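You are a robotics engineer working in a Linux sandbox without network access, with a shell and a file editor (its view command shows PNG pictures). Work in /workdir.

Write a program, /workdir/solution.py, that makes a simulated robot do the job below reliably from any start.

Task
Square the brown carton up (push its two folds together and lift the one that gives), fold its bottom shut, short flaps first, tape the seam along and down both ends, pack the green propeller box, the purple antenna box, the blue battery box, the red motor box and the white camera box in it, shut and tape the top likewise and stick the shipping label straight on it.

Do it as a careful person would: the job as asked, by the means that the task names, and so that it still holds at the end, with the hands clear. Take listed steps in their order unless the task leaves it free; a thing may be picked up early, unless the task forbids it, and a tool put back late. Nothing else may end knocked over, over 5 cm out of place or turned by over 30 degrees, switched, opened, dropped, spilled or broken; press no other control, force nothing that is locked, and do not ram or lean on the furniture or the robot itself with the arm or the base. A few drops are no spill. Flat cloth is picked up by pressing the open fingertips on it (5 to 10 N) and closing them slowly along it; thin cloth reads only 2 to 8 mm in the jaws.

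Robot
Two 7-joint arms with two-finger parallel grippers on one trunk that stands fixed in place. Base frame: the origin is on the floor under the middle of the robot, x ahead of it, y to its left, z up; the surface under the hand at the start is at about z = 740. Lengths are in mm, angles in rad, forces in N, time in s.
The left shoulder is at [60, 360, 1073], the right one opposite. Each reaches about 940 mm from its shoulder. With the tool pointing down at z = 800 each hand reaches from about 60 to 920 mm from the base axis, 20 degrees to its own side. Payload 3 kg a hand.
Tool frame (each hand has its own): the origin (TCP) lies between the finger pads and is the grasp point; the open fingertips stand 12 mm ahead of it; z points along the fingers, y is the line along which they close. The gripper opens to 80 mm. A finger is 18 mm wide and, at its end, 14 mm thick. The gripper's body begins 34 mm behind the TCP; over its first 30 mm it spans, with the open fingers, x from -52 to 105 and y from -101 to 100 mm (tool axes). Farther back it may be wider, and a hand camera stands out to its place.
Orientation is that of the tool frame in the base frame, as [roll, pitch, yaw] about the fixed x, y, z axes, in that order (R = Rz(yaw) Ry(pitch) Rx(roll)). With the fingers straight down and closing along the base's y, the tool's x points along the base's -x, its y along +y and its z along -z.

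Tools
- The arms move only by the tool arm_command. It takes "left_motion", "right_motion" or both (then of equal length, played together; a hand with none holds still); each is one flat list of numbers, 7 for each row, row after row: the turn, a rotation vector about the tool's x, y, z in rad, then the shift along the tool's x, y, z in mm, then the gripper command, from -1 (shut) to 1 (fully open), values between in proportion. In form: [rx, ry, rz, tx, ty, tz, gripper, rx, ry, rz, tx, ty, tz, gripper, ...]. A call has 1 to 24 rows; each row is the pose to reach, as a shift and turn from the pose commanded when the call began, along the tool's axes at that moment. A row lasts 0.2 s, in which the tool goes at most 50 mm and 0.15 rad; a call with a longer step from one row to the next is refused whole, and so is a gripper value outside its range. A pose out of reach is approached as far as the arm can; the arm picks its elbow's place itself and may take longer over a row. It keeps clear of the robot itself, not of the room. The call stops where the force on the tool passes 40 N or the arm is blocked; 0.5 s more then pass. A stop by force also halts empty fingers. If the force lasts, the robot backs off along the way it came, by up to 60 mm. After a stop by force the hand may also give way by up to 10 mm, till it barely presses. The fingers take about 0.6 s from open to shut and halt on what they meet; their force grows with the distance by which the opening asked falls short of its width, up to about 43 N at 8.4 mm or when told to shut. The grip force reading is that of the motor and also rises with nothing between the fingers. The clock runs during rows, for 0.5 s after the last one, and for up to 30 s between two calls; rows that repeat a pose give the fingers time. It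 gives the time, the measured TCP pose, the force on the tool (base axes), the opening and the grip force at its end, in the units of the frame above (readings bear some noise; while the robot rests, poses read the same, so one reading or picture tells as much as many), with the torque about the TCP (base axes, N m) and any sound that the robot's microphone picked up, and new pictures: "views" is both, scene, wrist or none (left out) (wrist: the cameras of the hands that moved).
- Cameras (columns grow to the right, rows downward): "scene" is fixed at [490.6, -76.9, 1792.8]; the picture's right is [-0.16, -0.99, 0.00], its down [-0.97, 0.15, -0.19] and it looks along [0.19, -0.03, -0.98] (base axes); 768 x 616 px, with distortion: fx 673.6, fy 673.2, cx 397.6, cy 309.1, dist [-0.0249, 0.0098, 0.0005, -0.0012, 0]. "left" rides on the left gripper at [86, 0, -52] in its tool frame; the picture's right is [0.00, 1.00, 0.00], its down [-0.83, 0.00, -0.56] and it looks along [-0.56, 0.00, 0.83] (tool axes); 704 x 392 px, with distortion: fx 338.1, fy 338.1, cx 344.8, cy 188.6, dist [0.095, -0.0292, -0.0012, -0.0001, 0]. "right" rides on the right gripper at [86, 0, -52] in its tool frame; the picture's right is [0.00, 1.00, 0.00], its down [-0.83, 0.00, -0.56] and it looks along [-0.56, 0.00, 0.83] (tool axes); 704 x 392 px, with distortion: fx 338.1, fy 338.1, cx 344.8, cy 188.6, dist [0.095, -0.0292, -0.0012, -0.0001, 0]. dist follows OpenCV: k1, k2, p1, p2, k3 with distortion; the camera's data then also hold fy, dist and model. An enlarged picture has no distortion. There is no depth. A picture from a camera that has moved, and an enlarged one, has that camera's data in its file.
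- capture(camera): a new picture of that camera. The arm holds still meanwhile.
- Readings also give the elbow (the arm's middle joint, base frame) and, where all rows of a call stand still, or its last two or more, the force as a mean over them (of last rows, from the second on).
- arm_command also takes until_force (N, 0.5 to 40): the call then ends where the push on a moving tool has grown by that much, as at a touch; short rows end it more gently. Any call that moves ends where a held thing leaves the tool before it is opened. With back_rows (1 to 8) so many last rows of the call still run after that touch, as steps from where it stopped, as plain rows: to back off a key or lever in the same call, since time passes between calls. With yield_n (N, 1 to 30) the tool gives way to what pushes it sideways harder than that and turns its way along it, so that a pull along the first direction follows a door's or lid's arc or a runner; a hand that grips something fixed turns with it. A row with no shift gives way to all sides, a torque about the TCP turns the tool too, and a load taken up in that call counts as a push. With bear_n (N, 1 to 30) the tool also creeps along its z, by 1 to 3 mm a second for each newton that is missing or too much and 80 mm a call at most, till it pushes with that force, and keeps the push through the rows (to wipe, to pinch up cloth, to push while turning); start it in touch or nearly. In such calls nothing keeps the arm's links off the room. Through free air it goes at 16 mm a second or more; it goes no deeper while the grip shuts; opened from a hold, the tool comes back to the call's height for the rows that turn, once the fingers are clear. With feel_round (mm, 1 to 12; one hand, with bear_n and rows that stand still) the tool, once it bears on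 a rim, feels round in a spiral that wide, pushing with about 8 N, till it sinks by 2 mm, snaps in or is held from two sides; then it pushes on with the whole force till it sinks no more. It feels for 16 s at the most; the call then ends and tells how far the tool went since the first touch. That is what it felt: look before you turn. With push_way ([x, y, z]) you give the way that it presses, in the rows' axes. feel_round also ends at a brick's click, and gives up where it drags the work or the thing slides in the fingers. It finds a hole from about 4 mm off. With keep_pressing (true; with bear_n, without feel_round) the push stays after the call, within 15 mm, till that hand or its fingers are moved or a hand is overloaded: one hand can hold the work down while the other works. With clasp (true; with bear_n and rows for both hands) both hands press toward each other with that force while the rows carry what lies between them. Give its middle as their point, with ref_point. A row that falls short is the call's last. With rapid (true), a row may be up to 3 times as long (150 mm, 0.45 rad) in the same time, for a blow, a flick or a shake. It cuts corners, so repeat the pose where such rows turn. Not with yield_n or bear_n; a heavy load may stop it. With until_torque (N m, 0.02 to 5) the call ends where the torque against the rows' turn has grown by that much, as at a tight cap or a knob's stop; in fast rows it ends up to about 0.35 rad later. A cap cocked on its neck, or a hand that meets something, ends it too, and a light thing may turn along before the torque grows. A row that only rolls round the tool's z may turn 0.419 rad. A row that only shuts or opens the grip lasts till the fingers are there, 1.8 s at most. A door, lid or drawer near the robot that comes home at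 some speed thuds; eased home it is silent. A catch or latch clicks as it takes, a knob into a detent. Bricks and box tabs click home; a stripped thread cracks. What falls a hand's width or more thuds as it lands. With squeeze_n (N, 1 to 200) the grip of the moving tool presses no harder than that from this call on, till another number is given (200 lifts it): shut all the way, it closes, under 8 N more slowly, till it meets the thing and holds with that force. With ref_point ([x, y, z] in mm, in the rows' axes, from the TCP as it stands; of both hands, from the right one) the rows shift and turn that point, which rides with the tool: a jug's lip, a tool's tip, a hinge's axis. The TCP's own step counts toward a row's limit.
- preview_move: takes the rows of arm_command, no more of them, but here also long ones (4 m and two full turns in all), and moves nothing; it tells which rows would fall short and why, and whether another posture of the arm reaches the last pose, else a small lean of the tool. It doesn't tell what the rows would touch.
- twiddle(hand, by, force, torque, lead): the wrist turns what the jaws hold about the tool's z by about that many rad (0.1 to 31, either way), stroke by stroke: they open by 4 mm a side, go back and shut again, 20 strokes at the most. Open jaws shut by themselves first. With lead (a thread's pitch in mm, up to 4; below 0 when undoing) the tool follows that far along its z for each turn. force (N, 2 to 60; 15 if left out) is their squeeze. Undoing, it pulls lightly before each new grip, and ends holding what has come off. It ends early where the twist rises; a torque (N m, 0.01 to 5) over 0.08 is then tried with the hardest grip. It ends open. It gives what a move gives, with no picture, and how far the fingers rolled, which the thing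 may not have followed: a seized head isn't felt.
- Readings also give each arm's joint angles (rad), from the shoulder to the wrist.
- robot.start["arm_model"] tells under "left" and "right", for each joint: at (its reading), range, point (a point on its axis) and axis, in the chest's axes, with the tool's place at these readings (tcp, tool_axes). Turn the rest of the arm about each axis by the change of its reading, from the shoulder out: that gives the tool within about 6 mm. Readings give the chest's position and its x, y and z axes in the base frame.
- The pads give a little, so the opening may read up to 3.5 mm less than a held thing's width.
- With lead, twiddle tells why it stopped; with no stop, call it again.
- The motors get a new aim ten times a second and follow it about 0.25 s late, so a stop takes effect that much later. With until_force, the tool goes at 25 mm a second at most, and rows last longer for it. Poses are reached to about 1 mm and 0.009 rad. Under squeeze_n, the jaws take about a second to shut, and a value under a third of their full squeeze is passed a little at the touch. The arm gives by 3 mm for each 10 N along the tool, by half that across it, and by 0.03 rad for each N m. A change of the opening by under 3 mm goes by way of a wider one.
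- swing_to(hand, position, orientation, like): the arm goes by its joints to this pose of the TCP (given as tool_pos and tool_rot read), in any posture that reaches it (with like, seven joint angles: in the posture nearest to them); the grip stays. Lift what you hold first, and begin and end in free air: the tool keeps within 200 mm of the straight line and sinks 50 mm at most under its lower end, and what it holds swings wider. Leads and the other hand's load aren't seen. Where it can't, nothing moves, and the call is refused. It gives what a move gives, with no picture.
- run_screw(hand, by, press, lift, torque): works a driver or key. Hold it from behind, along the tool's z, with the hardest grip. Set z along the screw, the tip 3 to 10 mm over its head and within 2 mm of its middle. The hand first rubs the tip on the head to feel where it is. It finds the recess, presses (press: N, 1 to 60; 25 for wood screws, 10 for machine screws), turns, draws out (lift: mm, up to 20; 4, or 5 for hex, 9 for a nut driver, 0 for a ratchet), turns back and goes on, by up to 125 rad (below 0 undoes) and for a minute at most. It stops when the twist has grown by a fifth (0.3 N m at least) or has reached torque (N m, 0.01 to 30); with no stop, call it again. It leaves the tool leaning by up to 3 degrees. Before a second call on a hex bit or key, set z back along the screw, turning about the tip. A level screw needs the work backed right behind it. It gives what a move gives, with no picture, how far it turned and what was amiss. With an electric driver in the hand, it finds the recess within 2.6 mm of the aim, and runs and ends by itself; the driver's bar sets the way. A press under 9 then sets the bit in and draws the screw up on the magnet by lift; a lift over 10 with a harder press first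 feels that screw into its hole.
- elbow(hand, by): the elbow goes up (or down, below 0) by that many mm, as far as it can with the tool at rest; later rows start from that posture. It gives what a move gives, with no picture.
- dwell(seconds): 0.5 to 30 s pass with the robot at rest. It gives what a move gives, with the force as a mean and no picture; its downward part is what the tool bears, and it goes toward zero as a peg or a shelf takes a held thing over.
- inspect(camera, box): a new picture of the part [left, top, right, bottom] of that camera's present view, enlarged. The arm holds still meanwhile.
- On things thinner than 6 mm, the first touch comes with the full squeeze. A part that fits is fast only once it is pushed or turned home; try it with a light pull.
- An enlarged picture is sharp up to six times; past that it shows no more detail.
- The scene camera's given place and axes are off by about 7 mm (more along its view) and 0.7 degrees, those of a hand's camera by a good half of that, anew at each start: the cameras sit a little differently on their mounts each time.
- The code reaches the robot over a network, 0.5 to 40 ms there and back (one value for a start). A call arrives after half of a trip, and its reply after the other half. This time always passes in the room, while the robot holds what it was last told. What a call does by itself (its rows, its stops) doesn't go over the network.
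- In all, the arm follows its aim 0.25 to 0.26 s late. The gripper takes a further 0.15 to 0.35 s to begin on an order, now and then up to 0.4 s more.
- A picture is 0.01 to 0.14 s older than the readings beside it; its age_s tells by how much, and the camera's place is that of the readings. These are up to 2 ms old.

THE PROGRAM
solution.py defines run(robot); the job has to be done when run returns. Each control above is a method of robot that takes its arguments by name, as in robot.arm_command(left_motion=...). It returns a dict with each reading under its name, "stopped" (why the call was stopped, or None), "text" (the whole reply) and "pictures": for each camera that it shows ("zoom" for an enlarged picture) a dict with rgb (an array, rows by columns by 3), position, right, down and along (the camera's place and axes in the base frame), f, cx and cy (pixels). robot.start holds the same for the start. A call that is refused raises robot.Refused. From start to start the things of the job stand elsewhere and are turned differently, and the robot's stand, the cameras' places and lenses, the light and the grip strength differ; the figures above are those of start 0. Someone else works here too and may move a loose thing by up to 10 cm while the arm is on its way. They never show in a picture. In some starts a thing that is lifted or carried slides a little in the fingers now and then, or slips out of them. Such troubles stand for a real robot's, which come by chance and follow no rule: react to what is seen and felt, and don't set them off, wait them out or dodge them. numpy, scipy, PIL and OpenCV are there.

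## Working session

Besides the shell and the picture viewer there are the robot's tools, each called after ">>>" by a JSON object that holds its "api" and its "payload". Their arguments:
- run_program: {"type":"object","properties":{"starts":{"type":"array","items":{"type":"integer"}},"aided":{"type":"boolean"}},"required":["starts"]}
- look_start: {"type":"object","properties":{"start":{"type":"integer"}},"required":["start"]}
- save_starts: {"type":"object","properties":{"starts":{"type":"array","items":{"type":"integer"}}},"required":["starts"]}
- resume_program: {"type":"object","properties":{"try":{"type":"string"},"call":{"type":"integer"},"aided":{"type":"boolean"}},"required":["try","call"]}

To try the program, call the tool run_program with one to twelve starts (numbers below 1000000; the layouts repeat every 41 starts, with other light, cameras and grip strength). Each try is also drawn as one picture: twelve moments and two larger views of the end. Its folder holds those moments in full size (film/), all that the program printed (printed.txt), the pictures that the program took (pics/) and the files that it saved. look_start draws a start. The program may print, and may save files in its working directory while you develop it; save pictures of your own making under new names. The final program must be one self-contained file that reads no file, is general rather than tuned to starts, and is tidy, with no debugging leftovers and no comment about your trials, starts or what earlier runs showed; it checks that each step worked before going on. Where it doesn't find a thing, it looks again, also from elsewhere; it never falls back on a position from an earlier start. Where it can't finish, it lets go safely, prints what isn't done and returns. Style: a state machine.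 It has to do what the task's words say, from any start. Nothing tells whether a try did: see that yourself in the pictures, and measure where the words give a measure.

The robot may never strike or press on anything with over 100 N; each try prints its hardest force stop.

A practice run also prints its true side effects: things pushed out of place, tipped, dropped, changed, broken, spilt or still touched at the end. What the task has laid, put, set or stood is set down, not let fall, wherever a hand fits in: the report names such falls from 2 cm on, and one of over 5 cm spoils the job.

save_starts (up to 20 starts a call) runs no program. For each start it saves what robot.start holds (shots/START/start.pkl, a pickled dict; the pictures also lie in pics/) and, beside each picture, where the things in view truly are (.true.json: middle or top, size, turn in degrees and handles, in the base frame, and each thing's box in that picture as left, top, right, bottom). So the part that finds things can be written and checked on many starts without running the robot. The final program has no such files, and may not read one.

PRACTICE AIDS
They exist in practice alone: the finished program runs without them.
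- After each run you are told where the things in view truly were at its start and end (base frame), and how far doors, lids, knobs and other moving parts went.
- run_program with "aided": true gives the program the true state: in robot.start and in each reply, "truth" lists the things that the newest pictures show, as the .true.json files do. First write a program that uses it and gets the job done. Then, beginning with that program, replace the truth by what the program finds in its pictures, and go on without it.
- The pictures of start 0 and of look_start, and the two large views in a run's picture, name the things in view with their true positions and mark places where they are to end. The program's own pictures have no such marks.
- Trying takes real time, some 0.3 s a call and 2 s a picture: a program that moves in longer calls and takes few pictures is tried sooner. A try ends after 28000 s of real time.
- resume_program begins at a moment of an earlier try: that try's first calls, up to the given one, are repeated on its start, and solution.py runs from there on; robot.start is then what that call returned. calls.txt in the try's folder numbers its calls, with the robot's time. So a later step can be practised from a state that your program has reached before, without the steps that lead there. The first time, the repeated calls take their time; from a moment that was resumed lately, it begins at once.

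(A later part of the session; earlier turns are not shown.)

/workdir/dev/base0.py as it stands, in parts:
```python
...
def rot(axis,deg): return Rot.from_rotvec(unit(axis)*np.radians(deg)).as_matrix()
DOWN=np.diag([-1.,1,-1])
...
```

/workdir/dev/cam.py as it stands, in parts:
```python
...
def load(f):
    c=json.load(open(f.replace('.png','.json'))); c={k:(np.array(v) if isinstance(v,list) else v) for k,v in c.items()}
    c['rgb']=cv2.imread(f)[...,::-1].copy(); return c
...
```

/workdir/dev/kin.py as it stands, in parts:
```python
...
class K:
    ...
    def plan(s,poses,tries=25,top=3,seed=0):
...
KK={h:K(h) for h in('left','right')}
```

View /workdir/dev/v.png

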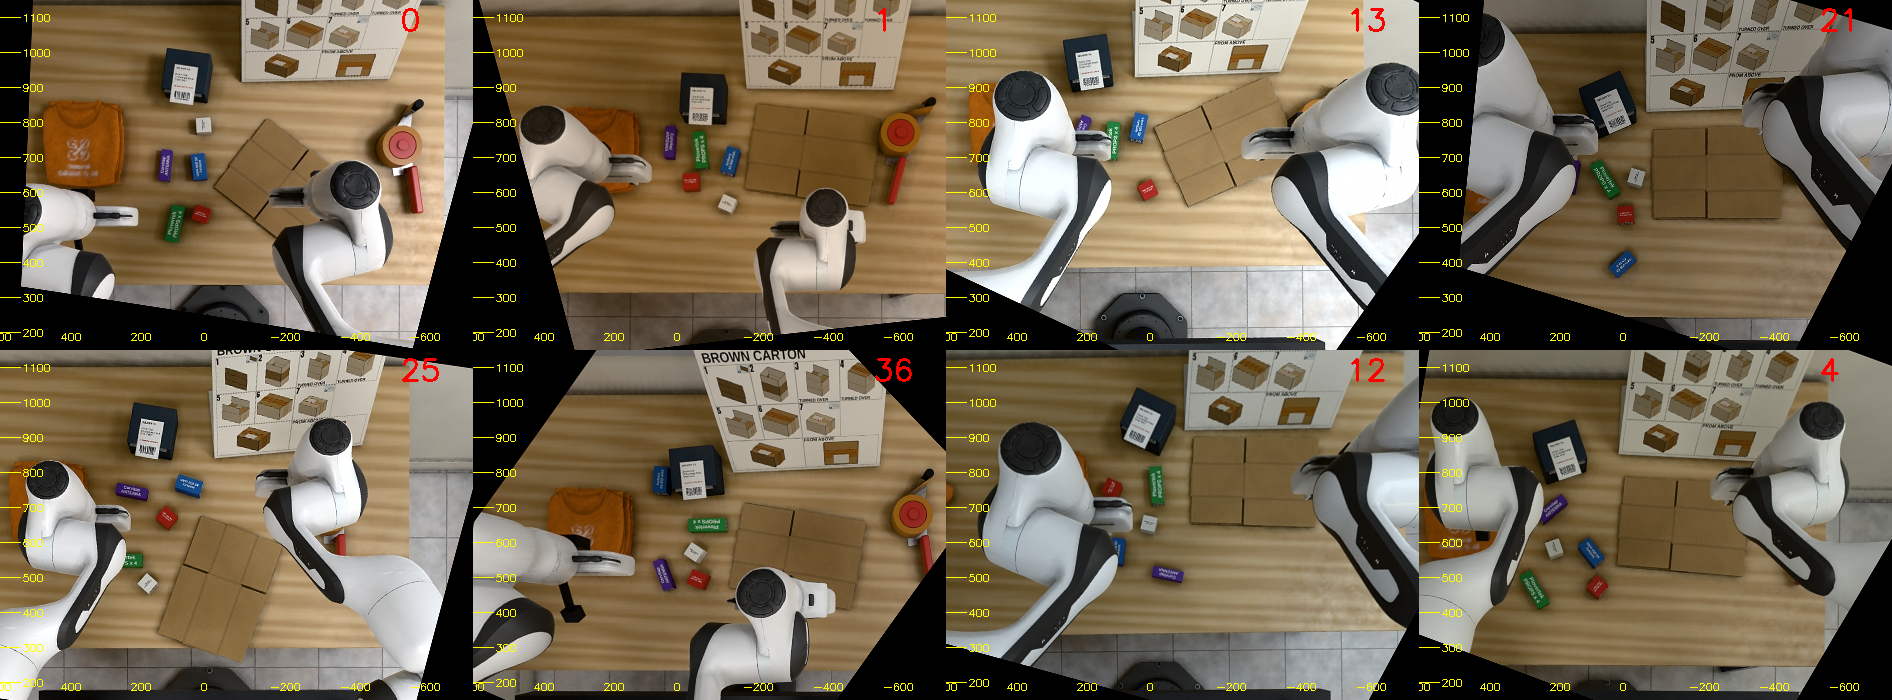

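```bash
cd /workdir; cat > dev/k1.py <<'E'
exec(open('/workdir/dev/kin.py').read())
def gunpose(roller,d,m,grip=-60,tilt=0):
    # d travel dir; m = angle of 'down' in the gun frame
    m=np.radians(m); xg=-Z*np.cos(m)+d*np.sin(m); yg=-Z*np.sin(m)-d*np.cos(m); G=np.column_stack([xg,yg,np.cross(xg,yg)])
    return roller+G@[grip-142,-17.6+51,0], G@rot(Y,-tilt)@DOWN
for cx,cy in ((520,-120),(580,-120),(520,-30)):
  for z in (916,846):
    for d,nm in ((Y,'+y'),(-X,'-x')):
      for tilt in (0,30):
        c=np.array([cx,cy,z]); 
        P=[gunpose(c+d*a+Z*b,d,m,tilt=tilt) for a,b,m in ((-117,-45,10),(-117,12,10),(-60,12,10),(0,12,10),(60,12,0),(117,12,-20),(117,-30,-30),(117,-60,-40),(130,-60,-10))]
        print(cx,cy,z,nm,tilt,end=''); KK['right'].plan(P,tries=14,top=1)
E
python3 dev/k1.py
```

```text
520 -120 916 +y 0  none
520 -120 916 +y 30  margin 0.39 elbowz 1343 wristz 1159 [ 0.86 -0.57 -0.88  2.65 -2.43  0.27 -0.89] -> [ 0.79 -0.33 -0.21  2.48 -1.59  0.54 -1.29] -> [ 0.84  0.01 -0.02  2.28 -1.53  0.76 -1.26]
520 -120 916 -x 0  none
520 -120 916 -x 30  none
520 -120 846 +y 0  none
520 -120 846 +y 30  margin 0.30 elbowz 1297 wristz 1091 [ 1.26 -0.84 -1.35  2.74 -2.56  0.59 -1.07] -> [ 1.61 -0.37 -0.97  2.52 -1.89  0.78 -1.09] -> [ 1.79  0.25 -1.02  2.28 -1.56  0.59 -1.05]
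520 -120 846 -x 0  margin 0.02 elbowz 1272 wristz 1047 [ 0.23  0.66 -0.22  1.72  1.71  1.62  0.95] -> [ 0.3   0.01 -0.21  2.49  1.64  1.52  0.64] -> [ 0.32 -0.05 -0.21  2.78  1.67  1.52  0.23]
520 -120 846 -x 30  none
580 -120 916 +y 0  none
580 -120 916 +y 30  margin 0.53 elbowz 1317 wristz 1151 [ 1.28 -0.64 -1.26  2.51 -2.33  0.39 -1.12] -> [ 1.35 -0.24 -0.81  2.32 -1.68  0.57 -1.31] -> [ 1.43  0.16 -0.75  2.14 -1.49  0.6  -1.3 ]
580 -120 916 -x 0  margin 0.15 elbowz 1257 wristz 1108 [ 0.22  0.72 -0.23  1.46  1.72  1.62  1.16] -> [ 0.3   0.03 -0.22  2.28  1.63  1.52  0.83] -> [ 0.32 -0.11 -0.22  2.63  1.64  1.49  0.44]
580 -120 916 -x 30  margin 0.07 elbowz 1265 wristz 1172 [ 0.41  0.71 -0.46  1.31  1.35  1.53  1.36] -> [ 0.7  -0.12 -0.5   2.23  1.15  1.11  1.17] -> [ 0.89 -0.41 -0.55  2.66  1.26  0.75  0.86]
580 -120 846 +y 0  none
580 -120 846 +y 30  margin 0.36 elbowz 1222 wristz 1090 [-1.65  1.09  1.6   2.59 -2.51  0.72 -1.35] -> [-1.08  0.71  1.74  2.39 -2.05  1.03 -1.27] -> [-0.33  0.53  1.18  2.16 -1.93  1.09 -1.21]
580 -120 846 -x 0  margin 0.20 elbowz 1226 wristz 1046 [ 0.17  0.83 -0.16  1.43  1.7   1.6   1.07] -> [ 0.22  0.16 -0.15  2.3   1.64  1.54  0.69] -> [ 0.24  0.09 -0.14  2.6   1.66  1.54  0.27]
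580 -120 846 -x 30  margin 0.07 elbowz 1245 wristz 1115 [ 0.38  0.78 -0.4   1.35  1.36  1.47  1.27] -> [ 0.64 -0.   -0.44  2.28  1.26  1.1   1.  ] -> [ 0.78 -0.2  -0.46  2.66  1.49  0.85  0.59]
520 -30 916 +y 0  margin 0.26 elbowz 1280 wristz 1087 [-0.3  -0.43  0.76  2.77 -2.59  0.83  0.1 ] -> [-0.38 -0.25  1.19  2.38 -2.01  0.89 -0.6 ] -> [ 0.07  0.45  1.03  2.18 -2.2   1.48 -0.97]
520 -30 916 +y 30  margin 0.45 elbowz 1280 wristz 1153 [ 0.29 -0.33 -0.05  2.56 -2.41  0.2  -0.46] -> [ 0.16 -0.18  0.55  2.31 -1.39  0.55 -1.3 ] -> [ 0.22  0.26  0.78  2.04 -1.54  1.01 -1.3 ]
520 -30 916 -x 0  margin 0.07 elbowz 1295 wristz 1110 [ 0.35  0.57 -0.17  1.68  1.77  1.47  1.07] -> [ 0.44 -0.09 -0.11  2.41  1.79  1.33  0.79] -> [ 0.51 -0.21 -0.09  2.73  1.91  1.32  0.4 ]
520 -30 916 -x 30  margin 0.15 elbowz 1304 wristz 1179 [ 0.57  0.54 -0.39  1.56  1.34  1.32  1.35] -> [ 0.81 -0.2  -0.34  2.34  1.25  0.89  1.23] -> [ 0.98 -0.41 -0.3   2.69  1.56  0.57  0.82]
520 -30 846 +y 0  margin 0.27 elbowz 1199 wristz 1035 [-0.89 -0.55  1.47  2.76 -2.53  0.91  0.4 ] -> [-0.83 -0.69  1.6   2.36 -1.94  0.62 -0.27] -> [-1.03 -0.99  1.86  2.09 -1.55  0.54 -0.56]
520 -30 846 +y 30  margin 0.36 elbowz 1266 wristz 1086 [ 1.17 -0.32 -0.91  2.65 -2.5   0.49 -0.51] -> [ 1.27 -0.05 -0.51  2.33 -1.65  0.65 -1.05] -> [ 1.34  0.33 -0.44  2.05 -1.43  0.74 -1.16]
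520 -30 846 -x 0  margin 0.14 elbowz 1225 wristz 1049 [-0.45  0.91  0.87  1.67  1.22  0.99  1.  ] -> [-1.    0.25  1.35  2.42  1.71  1.18  0.6 ] -> [-1.12  0.28  1.52  2.69  1.83  1.17  0.15]
520 -30 846 -x 30  margin 0.12 elbowz 1284 wristz 1118 [ 0.53  0.62 -0.34  1.58  1.38  1.28  1.24] -> [ 0.75 -0.09 -0.3   2.38  1.39  0.89  1.03] -> [ 0.83 -0.22 -0.19  2.69  1.8   0.69  0.55]
```

```bash
cd /workdir; ls; ls dev runs; cat dev/base0.py; cat dev/e1.py
```

```text
dev
pics
runs
shots
solution.py
start0
dev:
base0.py
cam.py
e1.py
k1.py
kin.py
m0.png
m1.png
m2.png
m3.png
m4.png
mk.py
mont.py
tab.py
v.png
v2.png

runs:
002_start1
005_start0
006_start0
007_start21
008_start21
009_start21
010_start21
011_start21
012_start21
013_start21
014_start21
015_start21
016_start21
017_start21
import numpy as np, cv2, json, pickle, os, sys, time
from scipy.spatial.transform import Rotation as Rot, Slerp
np.set_printoptions(precision=2, suppress=True, linewidth=200)
def unit(v):
    v=np.asarray(v,float); return v/np.linalg.norm(v)
def frame(z,x):
    z=unit(z); x=np.asarray(x,float); x=unit(x-z*(x@z)); return np.column_stack([x,np.cross(z,x),z])
def rot(axis,deg): return Rot.from_rotvec(unit(axis)*np.radians(deg)).as_matrix()
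DOWN=np.diag([-1.,1,-1])
Z=np.array([0,0,1.]);X=np.array([1.,0,0]);Y=np.array([0,1.,0])
class Arms:
    def __init__(s,robot):
        s.r=robot; s.last=robot.start; s.grip={h:np.clip(robot.start[h+'_opening']/40-1,-1,1) for h in('left','right')}
        s.cmd={h:s.pose(h) for h in('left','right')}
    def pose(s,h):
        return np.array(s.last[h+'_tool_pos'],float),Rot.from_euler('xyz',s.last[h+'_tool_rot']).as_matrix()
    def force(s,h): return np.array(s.last[h+'_contact_force'])
    def path(s,h,pts,step=40,turn=.13):
        p,R=s.cmd[h]; g=s.grip[h]; out=[]
        for w in pts:
            q=p if w[0] is None else np.array(w[0],float); Q=R if w[1] is None else w[1]
            g2=g if len(w)<3 or w[2] is None else w[2]/40-1
            rv=Rot.from_matrix(R.T@Q).as_rotvec()
            n=max(1,int(np.ceil(max(np.linalg.norm(q-p)/step,np.linalg.norm(rv)/turn))))
            for i in range(1,n+1): out.append((p+(q-p)*i/n,R@Rot.from_rotvec(rv*i/n).as_matrix(),g2))
            p,R,g=q,Q,g2
        return out
    def play(s,rows,views='none',**kw):
        n=max(len(v) for v in rows.values())
        rows={h:v+[v[-1]]*(n-len(v)) for h,v in rows.items()}
        for a in range(0,n,24):
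            args={}
            for h,v in rows.items():
                p,R=s.cmd[h]; m=[]
                for q,Q,g in v[a:a+24]:
                    m+=list(Rot.from_matrix(R.T@Q).as_rotvec())+list(R.T@(q-p))+[g]
                args[h+'_motion']=[float(x) for x in m]
            if a+24>=n and views!='none': args['views']=views
            s.last=s.r.arm_command(**args,**kw)
            for h,v in rows.items():
                q,Q,g=v[a:a+24][-1]; s.grip[h]=g
                s.cmd[h]=(q,Q)
                if s.last['stopped'] or 'bear_n' in kw or 'yield_n' in kw: s.cmd[h]=s.pose(h)
            if s.last['stopped']: print('STOP',s.last['stopped'][:75]); break
        return s.last
    def go(s,h,*pts,step=40,turn=.13,keep=False,**kw):
        if not keep: s.cmd[h]=s.pose(h)
        return s.play({h:s.path(h,pts,step,turn)},**kw)
    def both(s,l,r,step=40,turn=.13,keep=False,**kw):
        if not keep: s.cmd={h:s.pose(h) for h in s.cmd}
        return s.play({'left':s.path('left',l,step,turn),'right':s.path('right',r,step,turn)},**kw)
    def swing(s,h,p,R,like=None):
        kw={} if like is None else {'like':[float(x) for x in like]}
        s.last=s.r.swing_to(hand=h,position=[float(x) for x in p],orientation=[float(x) for x in Rot.from_matrix(R).as_euler('xyz')],**kw)
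        s.cmd[h]=s.pose(h)
    def show(s,tag=''):
        for h in('left','right'):
            print(tag,h,np.array(s.last[h+'_tool_pos']),'err',s.pose(h)[0]-s.cmd[h][0],'F',s.force(h),'op',s.last[h+'_opening'],'q',np.array(s.last[h+'_joint angles']))
    def look(s,h,eye,target,upv):
        # camera at eye, looking at target
        al=unit(np.array(target,float)-eye); dn=np.array(upv,float); dn=unit(dn-al*(dn@al)); rt=np.cross(dn,al)
        C=np.column_stack([rt,dn,al]); Ct=np.column_stack([[0,1,0],unit([-.827,0,-.562]),unit([-.562,0,.827])])
        R=C@Ct.T; return np.array(eye,float)-R@np.array([86,0,-52.]),R
def things(rep):
    t=rep.get('truth'); 
    return t
def T(rep):
    return {t['name'].replace('brown carton','c'):t for t in rep.get('truth') or []}
def snap(robot,cam='scene',tag='',keys=()):
    r=robot.capture(camera=cam); t=T(r); s=''
    for n,v in t.items():
        if 'now' in v: s+=' %s=%g'%(''.join(w[0] for w in n.split()[1:]),v['now'])
        elif n=='c' or 'tape' in n and 'gun' not in n or 'gun' in n and 'gun' in keys or 'label' in n and 'label' in keys: s+=' [%s %s y%g t%s]'%(n,v.get('centre'),v.get('yaw'),v.get('tilt'))
    print('SNAP',tag,s); return t
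def tip(p,R,x=0,y=0,z=12):
    return np.array(p,float)-R@np.array([x,y,z],float),R
def Fs(A,tag="",hs=("left","right")):
    print(tag,'t=%.1f'%A.last['time'],' '.join('%s %s F%s T%s o%.1f'%(h[0].upper(),np.array(A.last[h+'_tool_pos']),A.force(h),np.array(A.last[h+'_torque']),A.last[h+'_opening']) for h in hs),A.last.get('sound',''))
RR=rot(Z,90)@DOWN
def folds(c,th,level,pre):
    a=np.radians(th); full=np.arctan2(150*np.sin(a),210+150*np.cos(a)); ph=full*level
    H=c+[0,-105,3.6+np.interp(th,[10,60],[0,3])]
    L=H+210*np.array([0,np.cos(ph),np.sin(ph)]); R=H+150*np.array([0,-np.cos(a-ph),np.sin(a-ph)])
    u=unit(R-L); el=th-np.degrees(ph)
    tl=np.clip(el-15,8,np.interp(L[2]-740,[15,70],[45,75])); tr=np.interp(th,[10,60],[8,30])
    return tip(L+u*pre,rot(X,-tl)@RR,9),tip(R-u*pre,rot(X,tr)@RR,-9)
def run(robot):
    A=Arms(robot)
    c=np.array([461,-183,740.])
    def to(seq,**kw):
        P=[folds(c,th,lv,np.interp(th,[8,25,40],[9,2,0])) for th,lv in seq]
        A.both([p[0] for p in P],[p[1] for p in P],step=12,turn=.08,**kw)
    def F(tag):
        r=robot.dwell(seconds=3); print(tag,np.array(r['left_contact_force']),np.array(r['right_contact_force'])); snap(robot)
    to([(t,1) for t in range(125,131,5)]); F('130')
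    robot.dwell(seconds=25); F('130 later')
    to([(t,1) for t in range(125,109,-5)],keep=True); F('110')
    for k in range(3):
        to([(t,1) for t in list(range(115,135,5))+[133]+list(range(130,109,-5))],keep=True)
    F('110')
    to([(105,.8),(105,.6),(105,.4),(105,.3)],keep=True); F('105')
    p=A.cmd['right'][0];q=A.cmd['left'][0]
    A.go('right',(p+[0,-30,0],None),(p+[0,-50,20],None),(p+[0,-100,50],None),step=5); snap(robot)
    A.go('left',(q+[0,25,10],None),(q+[0,45,100],None),step=5); snap(robot)
    robot.dwell(seconds=25);snap(robot)
```

```bash
cd /workdir; cat dev/kin.py; cat dev/cam.py; cat dev/k1.py; cat dev/mk.py; ls runs/017_start21 runs/017_start21/*/ | head -60
```

```text
import numpy as np,pickle
exec(open('/workdir/dev/base0.py').read())
M=pickle.load(open('/workdir/shots/0/start.pkl','rb'))['arm_model']
def rod(a,t):
    K=np.array([[0,-a[2],a[1]],[a[2],0,-a[0]],[-a[1],a[0],0]]); return np.eye(3)+np.sin(t)*K+(1-np.cos(t))*K@K
class K:
    def __init__(s,h):
        m=M[h]; s.at=np.array(m['at']); s.rng=np.array(m['range']); s.pt=np.array(m['point'])+[0,0,1073]; s.ax=np.array([unit(a) for a in m['axis']]); s.tcp=np.array(m['tcp'])+[0,0,1073]; s.R=np.array(m['tool_axes']).T
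        s.mid=s.rng.mean(1); s.half=np.diff(s.rng)[:,0]/2
    def fk(s,q):
        R=np.eye(3);t=np.zeros(3);P=[];A=[]
        for i in range(7):
            P.append(R@s.pt[i]+t);A.append(R@s.ax[i]); r=rod(s.ax[i],q[i]-s.at[i]); t=t+R@(s.pt[i]-r@s.pt[i]); R=R@r
        return R@s.tcp+t,R@s.R,np.array(P),np.array(A)
    def ik(s,p,R,q,n=40,null=.05):
        q=np.array(q,float)
        for k in range(n):
            t,Q,P,A=s.fk(q); e=np.r_[(p-t)/300,Rot.from_matrix(R@Q.T).as_rotvec()]
            J=np.vstack([np.cross(A,t-P).T/300,A.T]); Ji=J.T@np.linalg.inv(J@J.T+1e-3*np.eye(6))
            u=(q-s.mid)/s.half; g=-null*(u**7*3+u*.1)
            d=Ji@e+(np.eye(7)-Ji@J)@g*(k<n-3); d*=min(1,.3/np.abs(d).max())
            q=np.clip(q+d,s.rng[:,0],s.rng[:,1])
        t,Q,P,A=s.fk(q); return q,np.linalg.norm(p-t)+100*np.linalg.norm(Rot.from_matrix(R@Q.T).as_rotvec())
    def margin(s,q): return np.minimum(q-s.rng[:,0],s.rng[:,1]-q).min()
    def plan(s,poses,tries=25,top=3,seed=0):
        rg=np.random.default_rng(seed); res=[]
        for k in range(tries):
            q=s.at if k==0 else s.mid+s.half*rg.uniform(-.7,.7,7)
            q,e=s.ik(*poses[0][:2],q,60)
            if e>1: continue
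            Qs=[q]
            for w in poses[1:]:
                q,e=s.ik(*w[:2],q,10,.03)
                if e>3: break
                Qs.append(q)
            else:
                el=min(s.fk(q)[2][3][2] for q in Qs)
                if el>950: res.append((min(s.margin(q) for q in Qs),el,min(s.fk(q)[2][4][2] for q in Qs),Qs))
        res.sort(key=lambda r:-r[0]); out=[]
        for r in res:
            if all(np.abs(r[3][0]-o[3][0]).max()>.6 for o in out): out.append(r)
        for r in out[:top]: print('  margin %.2f elbowz %d wristz %d'%r[:3],r[3][0],'->',r[3][len(r[3])//2],'->',r[3][-1])
        if not out: print('  none')
        return out
KK={h:K(h) for h in('left','right')}
import numpy as np, cv2, json
def load(f):
    c=json.load(open(f.replace('.png','.json'))); c={k:(np.array(v) if isinstance(v,list) else v) for k,v in c.items()}
    c['rgb']=cv2.imread(f)[...,::-1].copy(); return c
def proj(c,P):
    P=np.asarray(P,float)-c['position']; z=P@c['along']; x=P@c['right']/z; y=P@c['down']/z
    if 'dist' in c:
        k1,k2,p1,p2,k3=c['dist']; r=x*x+y*y; g=1+k1*r+k2*r*r+k3*r**3
        x,y=x*g+2*p1*x*y+p2*(r+2*x*x),y*g+p1*(r+2*y*y)+2*p2*x*y
    return np.stack([c['cx']+c['f']*x,c['cy']+c.get('fy',c['f'])*y],-1)
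def ortho(c,o,a,b,ra,rb,s=3,grid=10):
    A,B=np.meshgrid(np.arange(ra[0],ra[1],1/s),np.arange(rb[1],rb[0],-1/s))
    uv=proj(c,np.array(o,float)+A[...,None]*np.array(a)+B[...,None]*np.array(b)).astype(np.float32)
    im=cv2.remap(c['rgb'],uv[...,0],uv[...,1],cv2.INTER_CUBIC)[...,::-1].copy()
    if grid:
        for x in range(int(np.ceil(ra[0]/grid))*grid,ra[1],grid):
            for y in range(int(np.ceil(rb[0]/grid))*grid,rb[1],grid):
                cv2.circle(im,(int((x-ra[0])*s),int((rb[1]-y)*s)),2 if x%50==0 and y%50==0 else 1,(255,255,0),-1)
            if x%(2*grid)==0: cv2.putText(im,str(x),(int((x-ra[0])*s)-10,14),0,.4,(0,255,255),1)
        for y in range(int(np.ceil(rb[0]/grid))*grid,rb[1],grid):
            if y%(2*grid)==0: cv2.putText(im,str(y),(2,int((rb[1]-y)*s)+4),0,.4,(0,255,255),1)
    return im
exec(open('/workdir/dev/kin.py').read())
def gunpose(roller,d,m,grip=-60,tilt=0):
    # d travel dir; m = angle of 'down' in the gun frame
    m=np.radians(m); xg=-Z*np.cos(m)+d*np.sin(m); yg=-Z*np.sin(m)-d*np.cos(m); G=np.column_stack([xg,yg,np.cross(xg,yg)])
    return roller+G@[grip-142,-17.6+51,0], G@rot(Y,-tilt)@DOWN
for cx,cy in ((520,-120),(580,-120),(520,-30)):
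  for z in (916,846):
    for d,nm in ((Y,'+y'),(-X,'-x')):
      for tilt in (0,30):
        c=np.array([cx,cy,z]); 
        P=[gunpose(c+d*a+Z*b,d,m,tilt=tilt) for a,b,m in ((-117,-45,10),(-117,12,10),(-60,12,10),(0,12,10),(60,12,0),(117,12,-20),(117,-30,-30),(117,-60,-40),(130,-60,-10))]
        print(cx,cy,z,nm,tilt,end=''); KK['right'].plan(P,tries=14,top=1)
import sys,cv2,numpy as np
# usage: mk.py out cols scale files...
out,cols,sc=sys.argv[1],int(sys.argv[2]),float(sys.argv[3])
ims=[cv2.imread(f) for f in sys.argv[4:]]
H=max(i.shape[0] for i in ims);W=max(i.shape[1] for i in ims)
ims2=[]
for i,f in zip(ims,sys.argv[4:]):
    j=np.zeros((H,W,3),np.uint8);j[:i.shape[0],:i.shape[1]]=i
    cv2.putText(j,f.split('/')[-1][:-4],(5,22),0,.7,(0,255,255),2);ims2.append(j)
while len(ims2)%cols: ims2.append(np.zeros((H,W,3),np.uint8))
m=np.vstack([np.hstack(ims2[k:k+cols]) for k in range(0,len(ims2),cols)])
cv2.imwrite(out,cv2.resize(m,None,fx=sc,fy=sc,interpolation=cv2.INTER_AREA))
runs/017_start21:
calls.txt
film
film.png
pics
printed.txt
solution.py

runs/017_start21/film/:
00_9s.png
01_22s.png
02_22s.png
03_52s.png
04_61s.png
05_72s.png
06_72s.png
07_78s.png
08_85s.png
09_91s.png
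10_116s.png
11_116s.png

runs/017_start21/pics/:
023_scene.json
023_scene.png
026_scene.json
026_scene.png
030_scene.json
030_scene.png
033_scene.json
033_scene.png
040_scene.json
040_scene.png
044_scene.json
044_scene.png
048_scene.json
048_scene.png
052_scene.json
052_scene.png
055_scene.json
055_scene.png
```

View /workdir/runs/017_start21/film.png

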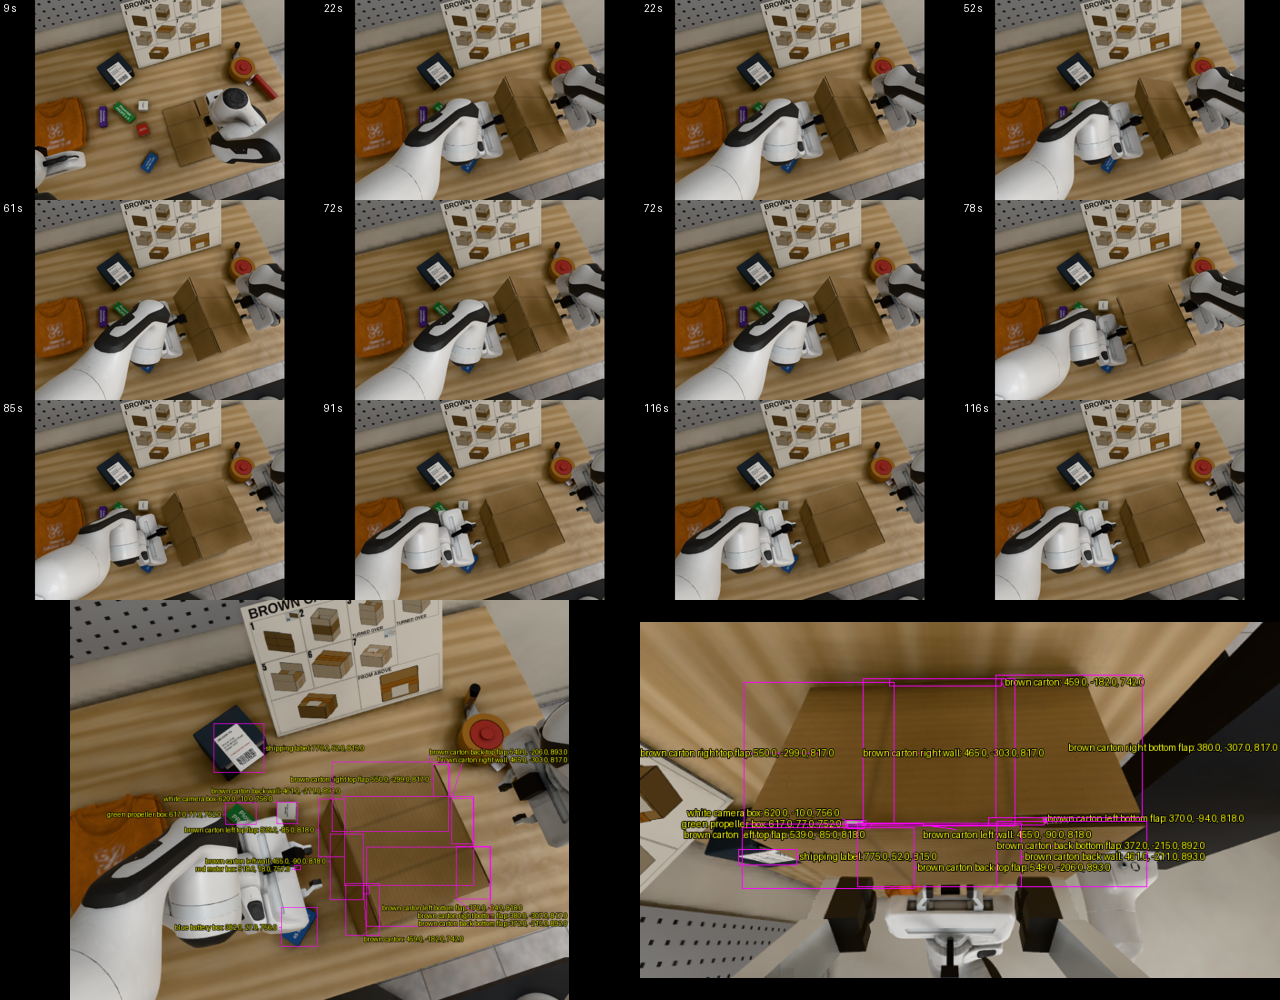

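View /workdir/start0/pics/000_scene.png

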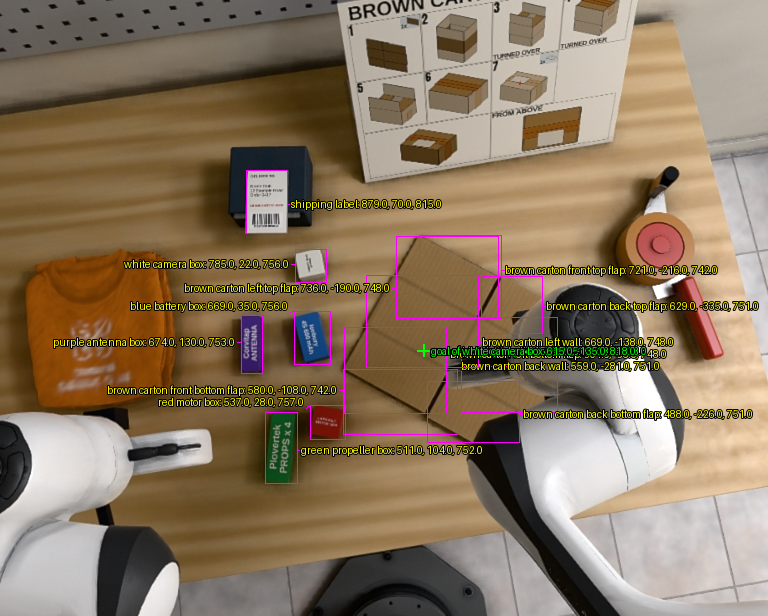

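```bash
cd /workdir; cat runs/016_start21/calls.txt | cut -c1-150; cat runs/017_start21/printed.txt; cat runs/016_start21/solution.py | tail -30; python3 -c "
import json
for t in json.load(open('shots/21/pics/000_scene.true.json')): print(t)
" | cut -c1-400
```

```text
1 3.2 s arm_command
2 4.0 s arm_command
3 5.3 s arm_command
4 7.9 s arm_command
5 8.8 s arm_command
6 8.8 s capture
7 12.2 s arm_command
8 12.9 s arm_command
9 13.6 s arm_command
10 15.4 s arm_command
11 15.4 s capture
12 18.5 s arm_command
13 18.5 s capture
14 20.3 s arm_command
15 20.3 s capture
16 22.1 s arm_command
17 22.2 s capture
18 23.5 s arm_command
19 23.6 s capture
20 25.3 s arm_command
21 25.4 s capture
22 28.1 s arm_command
23 28.2 s capture
24 30.0 s arm_command
25 30.0 s capture
26 31.0 s arm_command
27 31.1 s capture
130 [ 1.1  0.1 -0.8] [-1.  -1.4 -0.8]
SNAP   [c [458.0, -216.0, 819.0] y-87 t46] lw=133.1 ltf=0 bw=46.9 rbf=-0 lbf=0 bbf=0.4 ftf=0.1 btf=0 fbf=0.1
130 later [ 0.6  1.  -0.7] [-0.6 -0.7 -0.7]
SNAP   [c [459.0, -217.0, 819.0] y-86 t46] lw=133.3 ltf=0 bw=46.7 rbf=-0 lbf=0 bbf=0.4 ftf=0.1 btf=0 fbf=0.1
110 [ 0.9  1.4 -1. ] [ 0.  -0.7 -0.3]
SNAP   [c [459.0, -212.0, 813.0] y-86 t42] lw=113.5 ltf=0 bw=66.5 lbf=0 bbf=0.4 ftf=0.1 btf=0 fbf=0.1
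110 [ 0.7  0.7 -0.3] [-0.2 -1.5 -0.3]
SNAP   [c [460.0, -212.0, 812.0] y-87 t42] lw=113.3 ltf=0 bw=66.7 lbf=0 bbf=0.4 ftf=0.1 btf=0 fbf=0.1
105 [ 0.3  0.3 -1.5] [-0.1 -0.1  0.5]
SNAP   [c [460.0, -188.0, 766.0] y-87 t12] lw=107.1 rw=107.1 ltf=0 rbf=-0 bw=72.9 lbf=0 rtf=-0 bbf=0.4 ftf=0.1
SNAP   [c [460.0, -188.0, 764.0] y-87 t12] lw=79.9 ltf=0 lbf=0 ftf=0.1 fbf=0.9 bw=100.1 bbf=0.4 rbf=-0 btf=0
SNAP   [c [459.0, -182.0, 742.0] y-87 t0] lw=78.9 ltf=0 lbf=0 rw=78.9 rbf=-0 bw=101.1 rtf=-0 btf=0 bbf=0.4
SNAP   [c [459.0, -182.0, 742.0] y-87 t0] lw=78.9 ltf=0 lbf=0 rw=78.9 rbf=-0 bw=101.1 rtf=-0 btf=0 bbf=0.4
    print(tag,'t=%.1f'%A.last['time'],' '.join('%s %s F%s T%s o%.1f'%(h[0].upper(),np.array(A.last[h+'_tool_pos']),A.force(h),np.array(A.last[h+'_torque']),A.last[h+'_opening']) for h in hs),A.last.get('sound',''))
RR=rot(Z,90)@DOWN
def folds(c,th,level,pre):
    a=np.radians(th); full=np.arctan2(150*np.sin(a),210+150*np.cos(a)); ph=full*level
    H=c+[0,-105,3.6+np.interp(th,[10,60],[0,3])]
    L=H+210*np.array([0,np.cos(ph),np.sin(ph)]); R=H+150*np.array([0,-np.cos(a-ph),np.sin(a-ph)])
    u=unit(R-L); el=th-np.degrees(ph)
    tl=np.clip(el-15,8,75); tr=np.interp(th,[10,60],[8,30])
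    return tip(L+u*pre,rot(X,-tl)@RR,9),tip(R-u*pre,rot(X,tr)@RR,-9)
def run(robot):
    A=Arms(robot)
    c=np.array([461,-183,740.]); hl,hr,D=4,8.5,11
    lf=c+[0,105,0]; rf=c+[0,-255,0]
    RL=rot(X,-8)@RR; RQ=rot(X,8)@RR
    A.both([tip(lf+[0,6,hl+5],RL,9)+(50,)],[tip(rf+[0,-6,hr+5],RQ,-9)+(50,)])
    A.both([tip(lf+[0,3,hl],RL,9)],[tip(rf+[0,-3,hr],RQ,-9)])
    A.both([tip(lf+[0,2,hl],RL,9)],[tip(rf+[0,-2,hr],RQ,-9)])
    def to(seq):
        P=[folds(c,th,lv,np.interp(th,[8,25,40],[9,2,0])) for th,lv in seq]
        A.both([p[0] for p in P],[p[1] for p in P],keep=True,step=12,turn=.08); Fs(A,str(seq[-1])); snap(robot)
    to([(2,0),(2,0),(5,0),(8,0),(11,0),(15,0)])
    to([(t,min(1,(t-15)/30)) for t in range(20,61,5)])
    to([(t,1) for t in range(65,91,5)])
    to([(t,1) for t in range(95,121,5)])
    to([(t,1) for t in range(125,136,5)])
    to([(t,1) for t in range(130,109,-5)])
    to([(105,.8),(105,.6),(100,.4),(100,.3)])
    to([(95,.2),(90,.2),(85,.1)])
    p=A.cmd['right'][0];q=A.cmd['left'][0]
    A.both([(q+[0,25,10],None),(q+[0,45,100],None)],[(p+[0,-50,20],None),(p+[0,-100,50],None)],step=10); snap(robot)
time_s
things
```

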